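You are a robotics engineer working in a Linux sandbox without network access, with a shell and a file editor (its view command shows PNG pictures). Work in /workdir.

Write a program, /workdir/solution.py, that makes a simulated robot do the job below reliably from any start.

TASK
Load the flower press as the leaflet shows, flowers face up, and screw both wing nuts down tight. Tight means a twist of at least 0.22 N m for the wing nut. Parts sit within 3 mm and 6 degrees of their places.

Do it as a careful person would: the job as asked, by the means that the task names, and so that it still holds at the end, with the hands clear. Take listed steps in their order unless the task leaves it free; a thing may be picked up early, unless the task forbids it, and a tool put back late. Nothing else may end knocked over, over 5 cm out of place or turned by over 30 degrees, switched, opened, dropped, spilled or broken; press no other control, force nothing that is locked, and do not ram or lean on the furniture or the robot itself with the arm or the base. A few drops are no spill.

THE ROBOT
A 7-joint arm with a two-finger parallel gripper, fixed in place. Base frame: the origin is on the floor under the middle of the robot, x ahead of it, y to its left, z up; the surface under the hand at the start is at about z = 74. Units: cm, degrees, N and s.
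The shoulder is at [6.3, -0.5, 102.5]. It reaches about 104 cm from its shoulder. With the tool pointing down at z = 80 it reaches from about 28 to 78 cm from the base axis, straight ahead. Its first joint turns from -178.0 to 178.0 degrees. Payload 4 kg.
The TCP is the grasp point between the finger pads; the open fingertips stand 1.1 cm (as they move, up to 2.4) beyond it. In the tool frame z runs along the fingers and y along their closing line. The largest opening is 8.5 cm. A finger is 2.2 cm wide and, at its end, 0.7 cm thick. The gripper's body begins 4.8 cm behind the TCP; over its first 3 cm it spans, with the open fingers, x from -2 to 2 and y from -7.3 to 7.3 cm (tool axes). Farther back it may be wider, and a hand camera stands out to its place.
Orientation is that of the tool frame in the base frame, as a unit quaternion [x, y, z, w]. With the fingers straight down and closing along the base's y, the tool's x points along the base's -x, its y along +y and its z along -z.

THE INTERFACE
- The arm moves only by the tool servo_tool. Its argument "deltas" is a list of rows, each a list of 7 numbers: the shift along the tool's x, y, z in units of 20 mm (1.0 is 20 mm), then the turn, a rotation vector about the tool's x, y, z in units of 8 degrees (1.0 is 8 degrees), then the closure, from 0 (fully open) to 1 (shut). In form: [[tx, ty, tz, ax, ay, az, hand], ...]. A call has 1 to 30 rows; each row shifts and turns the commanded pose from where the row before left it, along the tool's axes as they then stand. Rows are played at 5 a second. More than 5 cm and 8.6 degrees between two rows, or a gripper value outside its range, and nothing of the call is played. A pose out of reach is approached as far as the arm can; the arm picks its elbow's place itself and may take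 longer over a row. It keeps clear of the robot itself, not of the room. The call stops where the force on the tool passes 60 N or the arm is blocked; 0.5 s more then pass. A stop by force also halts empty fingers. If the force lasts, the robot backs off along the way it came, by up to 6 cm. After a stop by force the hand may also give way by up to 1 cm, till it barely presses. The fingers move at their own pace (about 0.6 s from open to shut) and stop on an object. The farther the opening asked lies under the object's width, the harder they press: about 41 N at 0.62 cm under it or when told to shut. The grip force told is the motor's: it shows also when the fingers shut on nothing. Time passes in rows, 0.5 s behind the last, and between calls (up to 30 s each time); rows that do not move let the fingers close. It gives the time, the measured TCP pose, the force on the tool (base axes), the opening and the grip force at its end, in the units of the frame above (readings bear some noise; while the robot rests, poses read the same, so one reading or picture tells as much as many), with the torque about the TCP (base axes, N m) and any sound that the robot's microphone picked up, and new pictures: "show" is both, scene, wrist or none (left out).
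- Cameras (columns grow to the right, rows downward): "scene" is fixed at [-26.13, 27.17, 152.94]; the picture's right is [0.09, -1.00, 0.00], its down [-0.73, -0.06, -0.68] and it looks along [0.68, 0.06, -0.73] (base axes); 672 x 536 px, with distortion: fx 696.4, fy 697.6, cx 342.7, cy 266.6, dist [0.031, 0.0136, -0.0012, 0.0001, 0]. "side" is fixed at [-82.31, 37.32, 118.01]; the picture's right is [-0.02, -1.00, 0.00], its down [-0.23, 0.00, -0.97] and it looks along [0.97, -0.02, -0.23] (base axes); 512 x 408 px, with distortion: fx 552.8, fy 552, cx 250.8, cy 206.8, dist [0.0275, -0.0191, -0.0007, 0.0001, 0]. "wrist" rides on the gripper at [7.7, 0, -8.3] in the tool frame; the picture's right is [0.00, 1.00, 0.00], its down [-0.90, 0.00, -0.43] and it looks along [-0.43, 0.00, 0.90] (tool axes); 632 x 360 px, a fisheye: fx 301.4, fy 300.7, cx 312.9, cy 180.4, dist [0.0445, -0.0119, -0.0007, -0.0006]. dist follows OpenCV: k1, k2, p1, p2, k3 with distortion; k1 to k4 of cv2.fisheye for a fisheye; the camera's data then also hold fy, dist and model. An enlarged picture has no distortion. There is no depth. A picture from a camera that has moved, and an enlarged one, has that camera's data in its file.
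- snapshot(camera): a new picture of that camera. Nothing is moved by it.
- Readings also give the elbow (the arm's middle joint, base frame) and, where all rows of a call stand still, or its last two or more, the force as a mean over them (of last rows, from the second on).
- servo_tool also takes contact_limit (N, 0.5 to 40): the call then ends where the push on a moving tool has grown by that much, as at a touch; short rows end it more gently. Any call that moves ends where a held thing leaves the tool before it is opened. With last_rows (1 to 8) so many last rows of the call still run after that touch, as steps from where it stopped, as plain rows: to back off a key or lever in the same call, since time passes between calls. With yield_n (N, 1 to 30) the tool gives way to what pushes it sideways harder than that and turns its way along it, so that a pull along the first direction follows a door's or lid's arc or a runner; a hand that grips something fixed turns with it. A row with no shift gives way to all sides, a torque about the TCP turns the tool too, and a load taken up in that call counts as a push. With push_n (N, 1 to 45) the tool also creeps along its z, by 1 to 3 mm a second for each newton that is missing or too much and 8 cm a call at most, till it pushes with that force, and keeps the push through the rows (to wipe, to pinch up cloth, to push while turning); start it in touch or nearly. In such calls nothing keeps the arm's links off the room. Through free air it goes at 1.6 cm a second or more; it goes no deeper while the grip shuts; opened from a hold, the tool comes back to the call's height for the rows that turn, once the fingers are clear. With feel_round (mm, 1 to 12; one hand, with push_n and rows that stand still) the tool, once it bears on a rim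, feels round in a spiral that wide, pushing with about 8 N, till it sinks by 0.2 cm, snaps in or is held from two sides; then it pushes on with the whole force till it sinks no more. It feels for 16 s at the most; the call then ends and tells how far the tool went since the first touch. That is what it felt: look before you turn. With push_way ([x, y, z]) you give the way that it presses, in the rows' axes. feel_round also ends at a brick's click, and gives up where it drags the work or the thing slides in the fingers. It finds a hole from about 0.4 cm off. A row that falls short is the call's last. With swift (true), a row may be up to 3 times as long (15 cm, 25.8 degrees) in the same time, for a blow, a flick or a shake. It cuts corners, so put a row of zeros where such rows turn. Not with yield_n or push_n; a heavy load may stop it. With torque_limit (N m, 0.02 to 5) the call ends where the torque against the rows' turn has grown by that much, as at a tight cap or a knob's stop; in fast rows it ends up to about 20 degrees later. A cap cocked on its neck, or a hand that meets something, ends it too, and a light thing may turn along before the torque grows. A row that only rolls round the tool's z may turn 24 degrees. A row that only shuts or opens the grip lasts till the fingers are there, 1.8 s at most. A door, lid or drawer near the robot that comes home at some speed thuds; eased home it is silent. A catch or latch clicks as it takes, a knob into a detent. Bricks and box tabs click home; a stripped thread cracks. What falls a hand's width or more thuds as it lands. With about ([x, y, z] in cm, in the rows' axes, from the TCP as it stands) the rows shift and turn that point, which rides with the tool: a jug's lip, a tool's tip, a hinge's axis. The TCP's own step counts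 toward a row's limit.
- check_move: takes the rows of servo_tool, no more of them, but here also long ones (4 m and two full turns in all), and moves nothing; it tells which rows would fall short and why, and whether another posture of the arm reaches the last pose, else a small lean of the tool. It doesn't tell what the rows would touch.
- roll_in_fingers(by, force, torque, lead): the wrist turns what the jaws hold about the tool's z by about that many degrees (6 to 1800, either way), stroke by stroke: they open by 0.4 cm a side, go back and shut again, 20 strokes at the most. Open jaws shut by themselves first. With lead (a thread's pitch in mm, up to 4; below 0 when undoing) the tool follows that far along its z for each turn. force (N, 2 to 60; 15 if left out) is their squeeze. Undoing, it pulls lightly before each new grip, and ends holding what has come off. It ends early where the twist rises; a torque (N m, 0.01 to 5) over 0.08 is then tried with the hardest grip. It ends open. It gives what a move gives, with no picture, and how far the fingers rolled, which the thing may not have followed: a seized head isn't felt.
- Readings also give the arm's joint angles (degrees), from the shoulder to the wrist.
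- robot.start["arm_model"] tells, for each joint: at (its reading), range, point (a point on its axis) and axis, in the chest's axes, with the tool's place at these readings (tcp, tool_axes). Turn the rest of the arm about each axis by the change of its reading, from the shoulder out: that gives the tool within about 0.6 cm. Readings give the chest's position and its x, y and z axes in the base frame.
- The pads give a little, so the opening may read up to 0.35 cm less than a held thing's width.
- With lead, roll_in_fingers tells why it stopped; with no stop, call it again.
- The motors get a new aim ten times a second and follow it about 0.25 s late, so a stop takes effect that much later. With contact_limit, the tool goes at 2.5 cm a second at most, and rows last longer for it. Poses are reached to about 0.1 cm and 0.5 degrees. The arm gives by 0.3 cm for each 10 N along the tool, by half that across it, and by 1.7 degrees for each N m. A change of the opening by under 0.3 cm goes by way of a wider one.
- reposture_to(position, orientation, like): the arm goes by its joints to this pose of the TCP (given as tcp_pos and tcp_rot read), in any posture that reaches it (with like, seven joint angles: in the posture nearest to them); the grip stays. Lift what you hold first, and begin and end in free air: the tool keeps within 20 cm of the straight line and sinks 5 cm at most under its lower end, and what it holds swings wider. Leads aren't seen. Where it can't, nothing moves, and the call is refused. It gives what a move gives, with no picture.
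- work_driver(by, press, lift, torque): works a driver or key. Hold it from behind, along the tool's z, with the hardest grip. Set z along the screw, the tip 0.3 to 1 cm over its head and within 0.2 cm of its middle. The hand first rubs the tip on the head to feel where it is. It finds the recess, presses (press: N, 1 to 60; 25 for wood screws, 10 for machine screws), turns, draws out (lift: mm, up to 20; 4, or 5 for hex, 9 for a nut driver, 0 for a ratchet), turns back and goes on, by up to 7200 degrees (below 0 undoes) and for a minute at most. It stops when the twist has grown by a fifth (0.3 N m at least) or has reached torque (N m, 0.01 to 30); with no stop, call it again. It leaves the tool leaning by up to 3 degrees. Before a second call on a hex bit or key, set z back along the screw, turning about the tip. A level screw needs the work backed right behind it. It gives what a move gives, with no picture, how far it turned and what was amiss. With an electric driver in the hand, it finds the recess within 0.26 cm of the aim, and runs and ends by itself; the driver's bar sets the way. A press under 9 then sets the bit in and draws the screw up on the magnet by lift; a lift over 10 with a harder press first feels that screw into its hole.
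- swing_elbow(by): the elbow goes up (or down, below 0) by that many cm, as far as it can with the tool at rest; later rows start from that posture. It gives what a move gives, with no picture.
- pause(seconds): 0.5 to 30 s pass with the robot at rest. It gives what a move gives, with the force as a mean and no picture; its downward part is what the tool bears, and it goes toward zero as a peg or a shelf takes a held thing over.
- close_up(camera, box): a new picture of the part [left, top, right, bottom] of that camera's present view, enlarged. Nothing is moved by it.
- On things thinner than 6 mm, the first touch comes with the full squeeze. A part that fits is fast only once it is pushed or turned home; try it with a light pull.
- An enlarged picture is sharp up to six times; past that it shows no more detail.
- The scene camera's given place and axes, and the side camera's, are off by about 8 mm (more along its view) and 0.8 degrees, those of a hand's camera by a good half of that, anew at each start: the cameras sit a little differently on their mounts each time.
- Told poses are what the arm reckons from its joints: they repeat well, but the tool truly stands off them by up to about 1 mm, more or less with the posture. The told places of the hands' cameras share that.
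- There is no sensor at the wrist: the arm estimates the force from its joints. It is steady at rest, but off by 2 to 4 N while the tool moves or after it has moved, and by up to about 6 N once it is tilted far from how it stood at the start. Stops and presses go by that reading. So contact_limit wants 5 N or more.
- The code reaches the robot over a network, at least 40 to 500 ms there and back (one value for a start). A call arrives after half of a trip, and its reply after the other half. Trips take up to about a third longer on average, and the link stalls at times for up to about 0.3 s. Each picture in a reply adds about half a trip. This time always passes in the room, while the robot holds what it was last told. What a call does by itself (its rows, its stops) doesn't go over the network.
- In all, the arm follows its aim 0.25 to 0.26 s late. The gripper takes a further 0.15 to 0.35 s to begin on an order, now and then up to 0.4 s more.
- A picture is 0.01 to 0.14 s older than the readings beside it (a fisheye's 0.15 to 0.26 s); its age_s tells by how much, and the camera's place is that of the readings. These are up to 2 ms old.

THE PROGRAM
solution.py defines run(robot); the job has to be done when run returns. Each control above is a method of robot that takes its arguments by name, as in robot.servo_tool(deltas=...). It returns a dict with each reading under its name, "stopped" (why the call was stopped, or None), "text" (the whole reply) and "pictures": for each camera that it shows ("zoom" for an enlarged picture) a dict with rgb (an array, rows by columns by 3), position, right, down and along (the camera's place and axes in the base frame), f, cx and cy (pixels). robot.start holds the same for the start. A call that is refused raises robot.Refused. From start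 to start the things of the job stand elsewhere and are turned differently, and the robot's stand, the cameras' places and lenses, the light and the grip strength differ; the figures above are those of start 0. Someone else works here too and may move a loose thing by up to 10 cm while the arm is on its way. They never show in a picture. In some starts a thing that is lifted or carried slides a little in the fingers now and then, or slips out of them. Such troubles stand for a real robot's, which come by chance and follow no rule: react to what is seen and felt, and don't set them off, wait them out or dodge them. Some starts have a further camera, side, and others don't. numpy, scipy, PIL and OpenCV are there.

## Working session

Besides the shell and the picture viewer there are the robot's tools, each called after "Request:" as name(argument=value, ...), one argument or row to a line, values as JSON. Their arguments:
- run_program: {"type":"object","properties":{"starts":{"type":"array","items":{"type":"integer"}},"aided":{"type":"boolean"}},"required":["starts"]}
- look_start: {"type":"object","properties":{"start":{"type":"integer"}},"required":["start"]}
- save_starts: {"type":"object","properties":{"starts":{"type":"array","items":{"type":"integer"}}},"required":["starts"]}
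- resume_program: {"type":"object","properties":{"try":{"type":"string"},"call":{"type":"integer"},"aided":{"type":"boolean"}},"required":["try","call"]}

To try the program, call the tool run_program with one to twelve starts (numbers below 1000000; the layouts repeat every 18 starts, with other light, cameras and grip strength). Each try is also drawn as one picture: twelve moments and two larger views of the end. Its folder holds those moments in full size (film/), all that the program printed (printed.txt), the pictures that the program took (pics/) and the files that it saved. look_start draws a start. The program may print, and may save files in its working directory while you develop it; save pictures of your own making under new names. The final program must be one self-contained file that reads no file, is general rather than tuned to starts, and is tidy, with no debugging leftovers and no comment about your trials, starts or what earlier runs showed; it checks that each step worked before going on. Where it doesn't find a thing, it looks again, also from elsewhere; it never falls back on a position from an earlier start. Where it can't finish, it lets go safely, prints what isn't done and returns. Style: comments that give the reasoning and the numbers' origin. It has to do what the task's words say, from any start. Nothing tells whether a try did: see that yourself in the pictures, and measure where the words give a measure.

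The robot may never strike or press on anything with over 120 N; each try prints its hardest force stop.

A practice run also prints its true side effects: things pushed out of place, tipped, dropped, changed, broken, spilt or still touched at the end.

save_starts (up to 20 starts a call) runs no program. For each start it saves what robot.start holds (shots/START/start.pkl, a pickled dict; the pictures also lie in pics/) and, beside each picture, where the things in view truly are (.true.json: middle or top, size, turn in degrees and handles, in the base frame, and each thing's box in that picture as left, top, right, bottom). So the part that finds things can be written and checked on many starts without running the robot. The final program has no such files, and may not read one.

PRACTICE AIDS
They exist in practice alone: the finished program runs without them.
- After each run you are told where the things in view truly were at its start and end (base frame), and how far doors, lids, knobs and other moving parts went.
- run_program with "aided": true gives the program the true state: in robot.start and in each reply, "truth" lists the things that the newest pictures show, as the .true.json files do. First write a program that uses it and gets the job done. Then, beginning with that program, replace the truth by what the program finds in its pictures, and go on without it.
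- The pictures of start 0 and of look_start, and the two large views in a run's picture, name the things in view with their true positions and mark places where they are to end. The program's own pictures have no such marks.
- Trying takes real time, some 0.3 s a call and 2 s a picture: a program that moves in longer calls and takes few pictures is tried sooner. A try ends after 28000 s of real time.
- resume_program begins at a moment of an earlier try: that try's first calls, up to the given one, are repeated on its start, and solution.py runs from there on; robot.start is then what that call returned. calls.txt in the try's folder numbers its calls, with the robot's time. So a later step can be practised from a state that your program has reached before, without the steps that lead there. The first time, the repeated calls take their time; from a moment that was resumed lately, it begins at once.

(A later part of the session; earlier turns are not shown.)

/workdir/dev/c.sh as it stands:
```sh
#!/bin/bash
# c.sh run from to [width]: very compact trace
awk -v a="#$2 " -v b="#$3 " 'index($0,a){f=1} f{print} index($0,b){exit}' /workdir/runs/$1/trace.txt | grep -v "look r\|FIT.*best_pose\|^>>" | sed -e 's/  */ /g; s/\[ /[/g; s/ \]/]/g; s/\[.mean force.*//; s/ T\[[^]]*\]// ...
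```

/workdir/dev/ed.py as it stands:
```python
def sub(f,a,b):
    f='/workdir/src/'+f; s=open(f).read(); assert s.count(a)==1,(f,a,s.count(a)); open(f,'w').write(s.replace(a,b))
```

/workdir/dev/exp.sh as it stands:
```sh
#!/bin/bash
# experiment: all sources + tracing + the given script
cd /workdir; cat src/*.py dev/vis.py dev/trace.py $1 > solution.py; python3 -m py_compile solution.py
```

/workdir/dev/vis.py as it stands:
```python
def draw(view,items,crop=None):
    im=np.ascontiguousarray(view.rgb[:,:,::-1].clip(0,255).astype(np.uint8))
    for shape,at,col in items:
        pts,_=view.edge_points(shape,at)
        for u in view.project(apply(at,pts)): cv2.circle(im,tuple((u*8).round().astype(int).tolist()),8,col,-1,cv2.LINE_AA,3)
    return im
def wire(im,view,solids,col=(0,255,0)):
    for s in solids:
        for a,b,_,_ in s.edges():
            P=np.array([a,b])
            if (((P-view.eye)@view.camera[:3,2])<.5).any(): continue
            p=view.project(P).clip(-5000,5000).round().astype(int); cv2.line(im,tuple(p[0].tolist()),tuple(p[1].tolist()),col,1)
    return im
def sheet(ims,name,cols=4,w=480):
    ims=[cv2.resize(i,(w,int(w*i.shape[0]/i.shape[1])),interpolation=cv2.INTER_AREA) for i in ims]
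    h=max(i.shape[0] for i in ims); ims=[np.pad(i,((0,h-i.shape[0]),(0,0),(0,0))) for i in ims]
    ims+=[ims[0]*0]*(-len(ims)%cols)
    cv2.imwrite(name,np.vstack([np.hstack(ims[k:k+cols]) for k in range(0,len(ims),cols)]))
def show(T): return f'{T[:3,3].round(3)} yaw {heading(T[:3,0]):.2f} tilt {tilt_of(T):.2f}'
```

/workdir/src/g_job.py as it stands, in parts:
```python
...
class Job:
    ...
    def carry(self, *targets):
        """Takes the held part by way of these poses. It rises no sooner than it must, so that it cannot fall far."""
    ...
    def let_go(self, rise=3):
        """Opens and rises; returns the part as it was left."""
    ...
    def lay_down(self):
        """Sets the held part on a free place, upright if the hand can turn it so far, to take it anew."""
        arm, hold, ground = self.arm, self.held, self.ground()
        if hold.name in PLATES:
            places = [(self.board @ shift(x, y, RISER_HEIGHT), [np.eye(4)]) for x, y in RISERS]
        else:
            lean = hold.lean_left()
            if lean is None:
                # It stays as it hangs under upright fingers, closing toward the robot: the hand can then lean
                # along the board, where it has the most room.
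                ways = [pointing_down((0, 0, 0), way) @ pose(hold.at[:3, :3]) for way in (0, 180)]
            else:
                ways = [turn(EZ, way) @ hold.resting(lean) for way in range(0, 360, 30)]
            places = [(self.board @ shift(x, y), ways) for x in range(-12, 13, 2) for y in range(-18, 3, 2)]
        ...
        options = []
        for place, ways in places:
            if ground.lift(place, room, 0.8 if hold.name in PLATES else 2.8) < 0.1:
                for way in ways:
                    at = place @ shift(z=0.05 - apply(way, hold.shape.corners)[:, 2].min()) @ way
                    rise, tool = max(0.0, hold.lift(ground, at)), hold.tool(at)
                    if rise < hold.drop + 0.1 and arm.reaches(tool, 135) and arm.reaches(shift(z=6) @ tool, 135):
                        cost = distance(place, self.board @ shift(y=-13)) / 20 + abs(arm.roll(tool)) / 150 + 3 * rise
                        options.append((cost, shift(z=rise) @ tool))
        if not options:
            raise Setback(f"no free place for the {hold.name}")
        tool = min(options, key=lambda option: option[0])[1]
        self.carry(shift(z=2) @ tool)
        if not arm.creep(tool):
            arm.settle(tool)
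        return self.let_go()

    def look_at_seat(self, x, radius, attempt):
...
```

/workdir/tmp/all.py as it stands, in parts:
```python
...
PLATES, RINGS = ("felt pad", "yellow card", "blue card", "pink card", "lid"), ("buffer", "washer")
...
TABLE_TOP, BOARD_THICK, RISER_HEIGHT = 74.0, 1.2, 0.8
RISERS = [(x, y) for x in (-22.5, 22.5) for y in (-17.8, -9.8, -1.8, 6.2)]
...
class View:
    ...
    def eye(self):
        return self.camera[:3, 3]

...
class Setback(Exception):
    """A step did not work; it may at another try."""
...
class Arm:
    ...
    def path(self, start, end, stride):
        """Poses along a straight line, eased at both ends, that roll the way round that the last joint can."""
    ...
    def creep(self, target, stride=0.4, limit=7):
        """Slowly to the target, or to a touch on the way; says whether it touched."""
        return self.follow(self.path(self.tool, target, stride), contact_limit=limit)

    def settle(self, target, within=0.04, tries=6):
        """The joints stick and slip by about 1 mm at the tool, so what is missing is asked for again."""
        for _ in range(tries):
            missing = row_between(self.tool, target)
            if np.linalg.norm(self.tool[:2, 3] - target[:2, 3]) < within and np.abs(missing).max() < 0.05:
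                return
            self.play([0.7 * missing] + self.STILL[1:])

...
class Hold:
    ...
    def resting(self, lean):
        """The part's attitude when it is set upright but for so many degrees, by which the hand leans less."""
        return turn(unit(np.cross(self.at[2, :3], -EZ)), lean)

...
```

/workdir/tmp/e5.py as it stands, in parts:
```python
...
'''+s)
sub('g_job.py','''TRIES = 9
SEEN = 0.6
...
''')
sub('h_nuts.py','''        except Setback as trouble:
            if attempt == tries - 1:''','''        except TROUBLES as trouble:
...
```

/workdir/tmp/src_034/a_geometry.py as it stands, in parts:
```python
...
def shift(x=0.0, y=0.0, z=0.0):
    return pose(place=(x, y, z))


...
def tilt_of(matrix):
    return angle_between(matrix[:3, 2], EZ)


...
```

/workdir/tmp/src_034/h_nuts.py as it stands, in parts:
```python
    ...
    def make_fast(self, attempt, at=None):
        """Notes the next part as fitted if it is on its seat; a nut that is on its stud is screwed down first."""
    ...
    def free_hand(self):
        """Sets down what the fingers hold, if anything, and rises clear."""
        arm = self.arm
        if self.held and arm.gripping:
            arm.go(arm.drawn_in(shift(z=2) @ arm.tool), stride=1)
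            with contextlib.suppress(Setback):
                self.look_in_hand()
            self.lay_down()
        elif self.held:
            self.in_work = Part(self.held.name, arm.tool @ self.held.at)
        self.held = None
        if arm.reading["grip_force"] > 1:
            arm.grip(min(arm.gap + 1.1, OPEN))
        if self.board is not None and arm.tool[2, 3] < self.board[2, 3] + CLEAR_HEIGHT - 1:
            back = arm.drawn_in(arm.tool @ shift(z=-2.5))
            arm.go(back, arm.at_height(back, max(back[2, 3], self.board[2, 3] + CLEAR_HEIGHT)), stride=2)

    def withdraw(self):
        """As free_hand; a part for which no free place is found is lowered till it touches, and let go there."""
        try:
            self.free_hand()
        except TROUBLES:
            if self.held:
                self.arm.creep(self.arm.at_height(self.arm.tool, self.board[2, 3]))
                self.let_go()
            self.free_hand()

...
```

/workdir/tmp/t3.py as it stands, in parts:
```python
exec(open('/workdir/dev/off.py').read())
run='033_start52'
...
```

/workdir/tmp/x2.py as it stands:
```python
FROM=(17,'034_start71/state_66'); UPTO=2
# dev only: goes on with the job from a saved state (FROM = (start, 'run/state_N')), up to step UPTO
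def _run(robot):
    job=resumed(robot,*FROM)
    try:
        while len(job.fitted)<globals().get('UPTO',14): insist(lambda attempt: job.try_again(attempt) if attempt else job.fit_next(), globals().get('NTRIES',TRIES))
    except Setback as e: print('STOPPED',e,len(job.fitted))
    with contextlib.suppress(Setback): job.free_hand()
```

Request:
resume_program(
  try="034_start71",
  call=77,
)

```text
start 71: the program ran to its end; ended at 422 s after 81 calls; force stops 0; side effects: none; picture: runs/035_start71/film.png
truly, at the start (base frame, cm): felt pad middle [28.4, 42.6, 76.2], turned -45.0 degrees; yellow flower card middle [65.9, 16.4, 76.1], turned -45.0 degrees; felt pad middle [34.1, 48.2, 76.2], turned -45.0 degrees; blue flower card middle [60.2, 10.7, 76.1], turned -45.0 degrees; felt pad middle [39.7, 53.9, 76.2], turned -45.0 degrees; pink flower card middle [71.6, 22.1, 76.1], turned -45.0 degrees; felt pad middle [45.4, 59.5, 76.2], turned -45.0 degrees; press lid middle [77.2, 27.7, 76.5], turned -45.0 degrees; rubber buffer middle [56.3, 22.9, 75.6], turned -4.0 degrees; washer middle [48.2, 34.5, 76.2], turned 135.0 degrees; rubber buffer middle [68.7, 36.4, 75.6], turned 100.0 degrees; washer middle [52.2, 30.5, 76.2], turned 135.0 degrees; wing nut middle [38.2, 30.3, 76.1], turned -119.0 degrees; wing nut middle [46.1, 22.1, 76.1], turned 169.0 degrees
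truly, at the end (base frame, cm): felt pad middle [28.4, 42.6, 76.2], turned -45.0 degrees; yellow flower card middle [57.0, 39.3, 77.1], turned -45.0 degrees; felt pad middle [34.1, 48.2, 76.2], turned -45.0 degrees; blue flower card middle [60.2, 10.7, 76.1], turned -45.0 degrees; felt pad middle [57.0, 39.2, 76.8], turned -44.0 degrees; pink flower card middle [71.6, 22.1, 76.1], turned -45.0 degrees; felt pad middle [45.4, 59.5, 76.2], turned -45.0 degrees; press lid middle [77.2, 27.7, 76.5], turned -45.0 degrees; rubber buffer middle [56.3, 22.9, 75.6], turned -4.0 degrees; washer middle [48.2, 34.5, 76.2], turned 135.0 degrees; rubber buffer middle [68.7, 36.4, 75.6], turned 100.0 degrees; washer middle [52.2, 30.5, 76.2], turned 135.0 degrees; wing nut middle [38.2, 30.3, 76.1], turned -119.0 degrees; wing nut middle [46.1, 22.1, 76.1], turned 169.0 degrees; press base middle [56.9, 39.3, 78.5], turned -45.0 degrees; press board middle [60.5, 42.8, 75.1], turned -45.0 degrees
#4 Trying again: the yellow card is no longer where it was.
#31 Trying again: no free place for the yellow card.
#33 Trying again: no free place for the yellow card.
#35 Trying again: no free place for the yellow card.
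#37 Trying again: no free place for the yellow card.
#39 Trying again: no free place for the yellow card.
#42 Trying again: the arm stopped short (stopped in row 4: the held thing left the tool; the commanded pose is now the measured one).
#81 end cpu 96
```

```bash
cd /workdir && dev/c.sh 035_start71 20 46 200 | head -60
```

```text
 #21 follow n=16 p[60.47, 27.24, 98.2] F[2.1, -1.2, 1.1] gap 8.53 0.0 
 #23 follow n=16 p[52.0, 34.28, 98.24] F[1.1, 0.0, 0.1] gap 8.53 0.1 
GRASP yellow card w 4.79 open 5.89 tool [13. -4.74 2.16] yaw 0.00 tilt 176.70 roll 70 in hand [6.39 -0.04 1.18] yaw 0.00 tilt 160.00 next 2.5
 #25 grip n=1 p[52.0, 34.28, 98.24] F[0.9, -0.6, 0.1] gap 5.92 0.1 
 #26 follow n=17 p[62.67, 26.6, 80.29] F[1.3, -2.3, -0.2] gap 5.92 0.0 
FIT 5 take yellow card share 0.99 at [19.36 -4.62 1.05] yaw 0.05 tilt 22.99 moved [-0.01 0.02 0.06] [-0.3 0.2 -0.]
FIT 6 take yellow card share 0.99 at [19.36 -4.62 1.05] yaw 0.06 tilt 23.03 moved [-0.02 0.01 -0.08] [-0.3 0.1 0.]
 #28 follow n=11 {'contact_limit': 7} p[62.7, 26.66, 77.59] F[2.3, -0.9, -0.1] gap 5.92 0.1 
 #29 settle n=3 p[62.75, 26.73, 77.41] F[1.8, -1.0, -0.3] gap 5.92 0.1 
 #30 grip n=1 p[62.78, 26.67, 77.51] F[1.7, -1.6, 2.3] gap 4.79 3.8 
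 #31 follow n=5 p[62.7, 26.73, 78.99] F[2.5, -0.7, -0.1] gap 4.79 3.9 
!! lay_down: no free place for the yellow card
!! fit_next: no free place for the yellow card
!! try_again: no free place for the yellow card
PRINT Trying again: no free place for the yellow card.
 #32 follow n=7 p[62.73, 26.67, 80.97] F[1.6, -1.2, 0.4] gap 4.79 3.5 
FIT 7 look_in_hand yellow card share 0.98 at [19.41 -4.61 4.42] yaw 0.53 tilt 22.08 moved [0.08 -0.03 -0.07] [-0.9 -0.1 0.3]
!! lay_down: no free place for the yellow card
!! free_hand: no free place for the yellow card
!! try_again: no free place for the yellow card
PRINT Trying again: no free place for the yellow card.
 #34 follow n=7 p[62.78, 26.67, 82.98] F[1.2, -1.5, -0.2] gap 4.79 3.2 
FIT 8 look_in_hand yellow card share 0.98 at [19.37 -4.6 6.42] yaw 0.54 tilt 21.62 moved [-0.02 0.01 -0.03] [-0.4 0.1 -0.]
!! lay_down: no free place for the yellow card
!! free_hand: no free place for the yellow card
!! try_again: no free place for the yellow card
PRINT Trying again: no free place for the yellow card.
 #36 follow n=7 p[62.8, 26.73, 84.94] F[1.3, -1.2, -0.1] gap 4.79 3.6 
FIT 9 look_in_hand yellow card share 0.99 at [19.32 -4.48 8.41] yaw 0.61 tilt 21.59 moved [0.01 0.05 0.03] [-0.1 -0.3 0.2]
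!! lay_down: no free place for the yellow card
!! free_hand: no free place for the yellow card
!! try_again: no free place for the yellow card
PRINT Trying again: no free place for the yellow card.
 #38 follow n=7 p[62.76, 26.69, 86.97] F[0.9, -1.1, 0.4] gap 4.79 3.4 
FIT 10 look_in_hand yellow card share 0.96 at [19.33 -4.59 10.37] yaw 0.52 tilt 21.55 moved [-0.00 -0.00 -0.06] [-0. 0.4 -0.3]
!! lay_down: no free place for the yellow card
!! free_hand: no free place for the yellow card
!! try_again: no free place for the yellow card
PRINT Trying again: no free place for the yellow card.
 #40 follow n=7 p[62.82, 26.69, 88.97] F[1.5, 0.0, -1.3] gap 4.79 3.4 
FIT 11 look_in_hand yellow card share 0.97 at [19.37 -4.53 12.37] yaw 0.59 tilt 21.53 moved [-0.00 0.02 -0.02] [-0. 0.3 -0.1]
 #42 follow n=15 p[62.69, 26.73, 85.23] F[2.0, -2.0, -2.1] gap 4.93 0.1 stopped in row 4: the held thing left the tool
!! lay_down: the arm stopped short (stopped in row 4: the held thing left the tool
!! free_hand: the arm stopped short (stopped in row 4: the held thing left the tool
!! try_again: the arm stopped short (stopped in row 4: the held thing left the tool
PRINT Trying again: the arm stopped short (stopped in row 4: the held thing left the tool
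 #43 follow n=7 p[62.7, 26.65, 90.35] F[-0.1, -1.0, -1.9] gap 4.62 0.0 
 #44 grip n=1 p[62.69, 26.66, 90.35] F[-0.3, -1.1, -1.6] gap 8.53 0.2 
 #45 follow n=8 p[55.49, 40.63, 88.87] F[1.5, -0.6, 0.5] gap 8.53 0.1 
```

```bash
cd /workdir && cat > tmp/e.py <<'EOF'
import sys; sys.path.insert(0,'/workdir/dev')
from ed import sub
sub('g_job.py','''        if hold.name in PLATES:
            places = [(self.board @ shift(x, y, RISER_HEIGHT), [np.eye(4)]) for x, y in RISERS]
''','''        if hold.name in PLATES:  # one that was taken askew may have to be let go with some of that tilt left
            places = [(self.board @ shift(x, y, RISER_HEIGHT), [hold.resting(lean) for lean in (0, 8, 16, 24)])
                      for x, y in RISERS]
''')
sub('g_job.py','''                        options.append((cost, shift(z=rise) @ tool))
        if not options:
            raise Setback(f"no free place for the {hold.name}")
        tool = min(options, key=lambda option: option[0])[1]
        self.carry(shift(z=2) @ tool)
        if not arm.creep(tool):
            arm.settle(tool)
        return self.let_go()
''','''                        options.append((cost + tilt_of(way) / 5, shift(z=rise) @ tool, place))
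        if not options:
            raise Setback(f"no free place for the {hold.name}")
        _, tool, place = min(options, key=lambda option: option[0])
        self.carry(shift(z=2) @ tool)
        if not arm.creep(tool):
            arm.settle(tool)
        part = self.let_go()
        if hold.name in PLATES:
            part.at = place
        return part
''')
sub('h_nuts.py','''            if self.held:
                self.arm.creep(''','''            if self.held and self.arm.gripping:
                self.arm.creep(''')
sub('h_nuts.py','''        """
        self.free_hand()
        with contextlib.suppress(Setback):
            return self.make_fast(attempt)
''','''        """
        self.withdraw()
        with contextlib.suppress(Setback):
            return self.make_fast(attempt)
''')
EOF
python3 tmp/e.py; awk 'length>120{print FILENAME": "FNR}' src/*.py; grep -n "def unit" -A4 src/a_geometry.py; grep -n "def tilt_of" -A3 src/a_geometry.py;  grep -n "def turn" -A4 src/a_geometry.py; dev/exp.sh tmp/x2.py
```

```text
46:def unit(vectors):
47-    return vectors / np.maximum(np.linalg.norm(vectors, axis=-1, keepdims=True), 1e-9)
48-
49-
50-def wrap(degrees, period=360):
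62:def tilt_of(matrix):
63-    return angle_between(matrix[:3, 2], EZ)
64-
65-
34:def turn(axis, degrees):
35-    return pose(Rotation.from_rotvec(np.radians(degrees) * np.asarray(axis, float)).as_matrix())
36-
37-
38-def inverse(matrix):
```

Request:
resume_program(
  try="034_start71",
  call=77,
)

```text
start 71: the program ran to its end; ended at 577 s after 139 calls; force stops 0; side effects: none; picture: runs/036_start71/film.png
truly, at the start (base frame, cm): felt pad middle [28.4, 42.6, 76.2], turned -45.0 degrees; yellow flower card middle [65.9, 16.4, 76.1], turned -45.0 degrees; felt pad middle [34.1, 48.2, 76.2], turned -45.0 degrees; blue flower card middle [60.2, 10.7, 76.1], turned -45.0 degrees; felt pad middle [39.7, 53.9, 76.2], turned -45.0 degrees; pink flower card middle [71.6, 22.1, 76.1], turned -45.0 degrees; felt pad middle [45.4, 59.5, 76.2], turned -45.0 degrees; press lid middle [77.2, 27.7, 76.5], turned -45.0 degrees; rubber buffer middle [56.3, 22.9, 75.6], turned -4.0 degrees; washer middle [48.2, 34.5, 76.2], turned 135.0 degrees; rubber buffer middle [68.7, 36.4, 75.6], turned 100.0 degrees; washer middle [52.2, 30.5, 76.2], turned 135.0 degrees; wing nut middle [38.2, 30.3, 76.1], turned -119.0 degrees; wing nut middle [46.1, 22.1, 76.1], turned 169.0 degrees
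truly, at the end (base frame, cm): felt pad middle [28.4, 42.6, 76.2], turned -45.0 degrees; yellow flower card middle [56.9, 39.2, 77.1], turned -45.0 degrees; felt pad middle [34.1, 48.2, 76.2], turned -45.0 degrees; blue flower card middle [60.2, 10.7, 76.1], turned -45.0 degrees; felt pad middle [56.9, 39.2, 76.8], turned -45.0 degrees; pink flower card middle [71.6, 22.1, 76.1], turned -45.0 degrees; felt pad middle [45.4, 59.5, 76.2], turned -45.0 degrees; press lid middle [77.2, 27.7, 76.5], turned -45.0 degrees; rubber buffer middle [56.3, 22.9, 75.6], turned -4.0 degrees; washer middle [48.2, 34.5, 76.2], turned 135.0 degrees; rubber buffer middle [68.7, 36.4, 75.6], turned 100.0 degrees; washer middle [52.2, 30.5, 76.2], turned 135.0 degrees; wing nut middle [38.2, 30.3, 76.1], turned -119.0 degrees; wing nut middle [46.1, 22.1, 76.1], turned 169.0 degrees; press base middle [56.9, 39.2, 78.5], turned -45.0 degrees; press board middle [60.5, 42.8, 75.1], turned -45.0 degrees
#4 Trying again: the yellow card is no longer where it was.
#43 Trying again: the arm stopped short (stopped in row 10: the held thing left the tool; the commanded pose is now the measured one).
#73 Trying again: the arm stopped short (stopped in row 11: the held thing left the tool; the commanded pose is now the measured one).
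#139 end cpu 148
```

```bash
cd /workdir && dev/c.sh 036_start71 24 139 170 | grep -v "gap 8.5\|settle\|check_seated\|LOOKS\|^!!" | head -60
```

```text
GRASP yellow card w 4.79 open 5.89 tool [12.99 -4.71 2.18] yaw -0.01 tilt 177.25 roll 70 in hand [6.39 -0.04 1.18] yaw -0.00 tilt 160.00 next 2.5
 #25 grip n=1 p[52.04, 34.35, 98.19] F[0.1, -1.0, 0.3] gap 5.92 0.1 
 #26 follow n=17 p[62.72, 26.71, 80.36] F[1.9, -1.8, -1.0] gap 5.92 0.0 
FIT 5 take yellow card share 0.92 at [19.36 -4.61 1.04] yaw 0.03 tilt 22.93 moved [-0.01 0.02 0.05] [0.2 -0. 0.1]
FIT 6 take yellow card share 0.92 at [19.36 -4.61 1.04] yaw 0.03 tilt 22.91 moved [-0.02 0.01 -0.10] [0.2 -0. 0.1]
 #28 follow n=12 {'contact_limit': 7} p[62.72, 26.72, 77.59] F[2.3, -0.8, -0.4] gap 5.92 0.0 
 #30 grip n=1 p[62.75, 26.7, 77.54] F[2.5, -1.3, 1.9] gap 4.79 3.2 
 #31 follow n=5 p[62.75, 26.73, 78.9] F[2.1, -1.0, 0.0] gap 4.79 3.4 
 #32 follow n=9 p[61.64, 21.06, 79.92] F[0.5, -1.8, -0.7] gap 4.62 0.0 stopped in row 9: the held thing left the tool
 #33 follow n=10 {'contact_limit': 7} p[61.6, 21.11, 77.96] F[1.0, -1.1, 0.0] gap 4.62 0.0 
 #34 grip n=1 p[61.6, 21.11, 77.97] F[0.9, -1.2, 0.1] gap 5.92 0.2 
 #35 follow n=7 p[61.56, 21.07, 80.94] F[0.9, -1.4, 0.6] gap 5.92 0.1 
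GRASP yellow card w 5.00 open 6.10 tool [24.1 -9.8 2.49] yaw -0.00 tilt 180.00 roll 59 in hand [-1.6 -0. 1.69] yaw 0.00 tilt 180.00 next 0.0
 #36 grip n=1 p[61.56, 21.06, 80.94] F[0.9, -1.4, 0.2] gap 6.12 0.1 
 #37 follow n=5 p[67.06, 15.29, 80.68] F[1.7, -1.7, -0.4] gap 6.12 0.0 
FIT 7 take yellow card share 0.96 at [22.51 -9.94 0.85] yaw 3.72 tilt 0.19 moved [-0.08 -0.11 0.05] [-0.1 0.1 3.7]
FIT 8 take yellow card share 0.33 at [22.48 -9.56 0.83] yaw 0.20 tilt 2.58 moved [0.01 0.02 -0.04] [2.6 0.4 0.2]
 #39 follow n=12 {'contact_limit': 7} p[67.0, 15.25, 77.86] F[0.7, -1.7, 0.5] gap 6.12 0.0 
 #41 grip n=1 p[67.03, 15.25, 77.76] F[0.9, -1.1, 0.3] gap 5.0 3.6 
 #42 follow n=5 p[67.07, 15.27, 79.3] F[1.3, -0.5, -1.0] gap 5.0 3.2 
 #43 follow n=21 p[69.75, 26.69, 83.68] F[0.4, 1.5, 3.6] gap 4.83 0.2 stopped in row 10: the held thing left the tool
PRINT Trying again: the arm stopped short (stopped in row 10: the held thing left the tool
 #44 follow n=7 p[69.69, 26.52, 89.82] F[1.0, -1.9, 0.5] gap 4.83 0.0 
GRASP yellow card w 5.00 open 6.10 tool [12.71 -4.23 2.84] yaw -177.28 tilt 180.00 roll -112 in hand [-6.4 -0. 1.69] yaw 180.00 tilt 180.00 next 0.0
 #64 grip n=1 p[40.75, 41.37, 98.24] F[2.2, -0.7, 0.3] gap 6.12 0.0 
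 #65 follow n=12 p[62.91, 27.33, 80.89] F[1.4, -1.7, 0.6] gap 6.12 0.0 
FIT 11 take yellow card share 0.98 at [19.14 -3.92 1.13] yaw 2.74 tilt 0.14 moved [0.03 -0.01 -0.01] [-0.1 -0. 0.]
FIT 12 take yellow card share 0.98 at [19.14 -3.92 1.13] yaw 2.74 tilt 0.14 moved [0.03 -0.01 -0.01] [-0.1 -0. 0.]
 #67 follow n=11 {'contact_limit': 7} p[62.93, 27.34, 78.2] F[2.1, -0.3, 0.2] gap 6.12 0.0 
 #71 grip n=1 p[62.98, 27.23, 78.0] F[2.7, -1.2, 0.5] gap 5.0 3.3 
 #72 follow n=5 p[62.94, 27.25, 79.55] F[1.7, -1.6, -0.1] gap 5.0 3.3 
 #73 follow n=17 p[56.68, 39.4, 84.74] F[0.1, 0.8, 0.8] gap 4.83 0.1 stopped in row 11: the held thing left the tool
PRINT Trying again: the arm stopped short (stopped in row 11: the held thing left the tool
 #74 follow n=7 p[56.9, 39.23, 90.11] F[0.9, -1.3, 0.2] gap 4.83 0.1 
GRASP yellow card w 5.00 open 6.10 tool [13.85 0.05 3.23] yaw -0.19 tilt 177.18 roll 72 in hand [-0. 0. 1.69] yaw 0.00 tilt 180.00 next 0.0
 #118 grip n=1 p[39.7, 21.25, 83.09] F[2.2, -0.3, 1.1] gap 6.12 0.0 
 #119 follow n=11 p[66.91, 29.39, 81.4] F[1.1, -0.4, 0.6] gap 6.12 0.1 
FIT 57 take yellow card share 1.00 at [13.74 0.03 1.54] yaw -0.20 tilt 3.16 moved [-0.03 -0.00 -0.] [-0.3 0.4 -0.]
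FIT 58 take yellow card share 1.00 at [13.74 0.03 1.54] yaw -0.20 tilt 3.16 moved [-0.03 0.00 -0.07] [-0.3 0.4 -0.]
 #121 follow n=12 {'contact_limit': 7} p[66.79, 29.39, 78.54] F[2.4, -1.1, 1.5] gap 6.12 0.1 
 #123 grip n=1 p[66.73, 29.5, 78.47] F[2.6, -1.5, 1.8] gap 5.0 3.3 
 #124 follow n=5 p[66.78, 29.45, 79.98] F[1.5, -1.4, -0.3] gap 5.0 3.4 
 #125 follow n=17 p[56.9, 39.33, 84.94] F[1.4, -2.0, 0.2] gap 5.0 3.4 
FIT 59 look_in_hand yellow card share 0.99 at [-0.08 0.01 8.00] yaw -0.57 tilt 0.91 moved [-0.02 0.00 -0.00] [-1.1 0.2 -0.4]
 #127 follow n=5 p[56.89, 39.21, 83.86] F[1.0, -0.6, 0.6] gap 5.0 3.1 
 #131 follow n=11 {'contact_limit': 6} p[56.93, 39.28, 82.57] F[0.4, -0.7, 0.9] gap 5.0 3.6 
FIT 60 look_in_hand yellow card share 0.92 at [0.03 0.02 5.66] yaw -0.05 tilt 0.40 moved [0.02 -0.01 0.02] [-0.5 0. 0.]
 #133 follow n=13 {'contact_limit': 7} p[56.87, 39.21, 79.29] F[0.7, 0.1, 0.2] gap 5.0 2.7 
 #134 grip n=1 p[56.87, 39.21, 79.3] F[0.9, 0.1, 0.3] gap 6.15 0.0 
 #135 follow n=7 p[56.9, 39.21, 82.28] F[1.5, -0.1, 0.5] gap 6.15 0.0 
```

```bash
cd /workdir && mkdir -p tmp/src_037 && cp src/*.py tmp/src_037/ && dev/exp.sh
```

```text
(no output)
```

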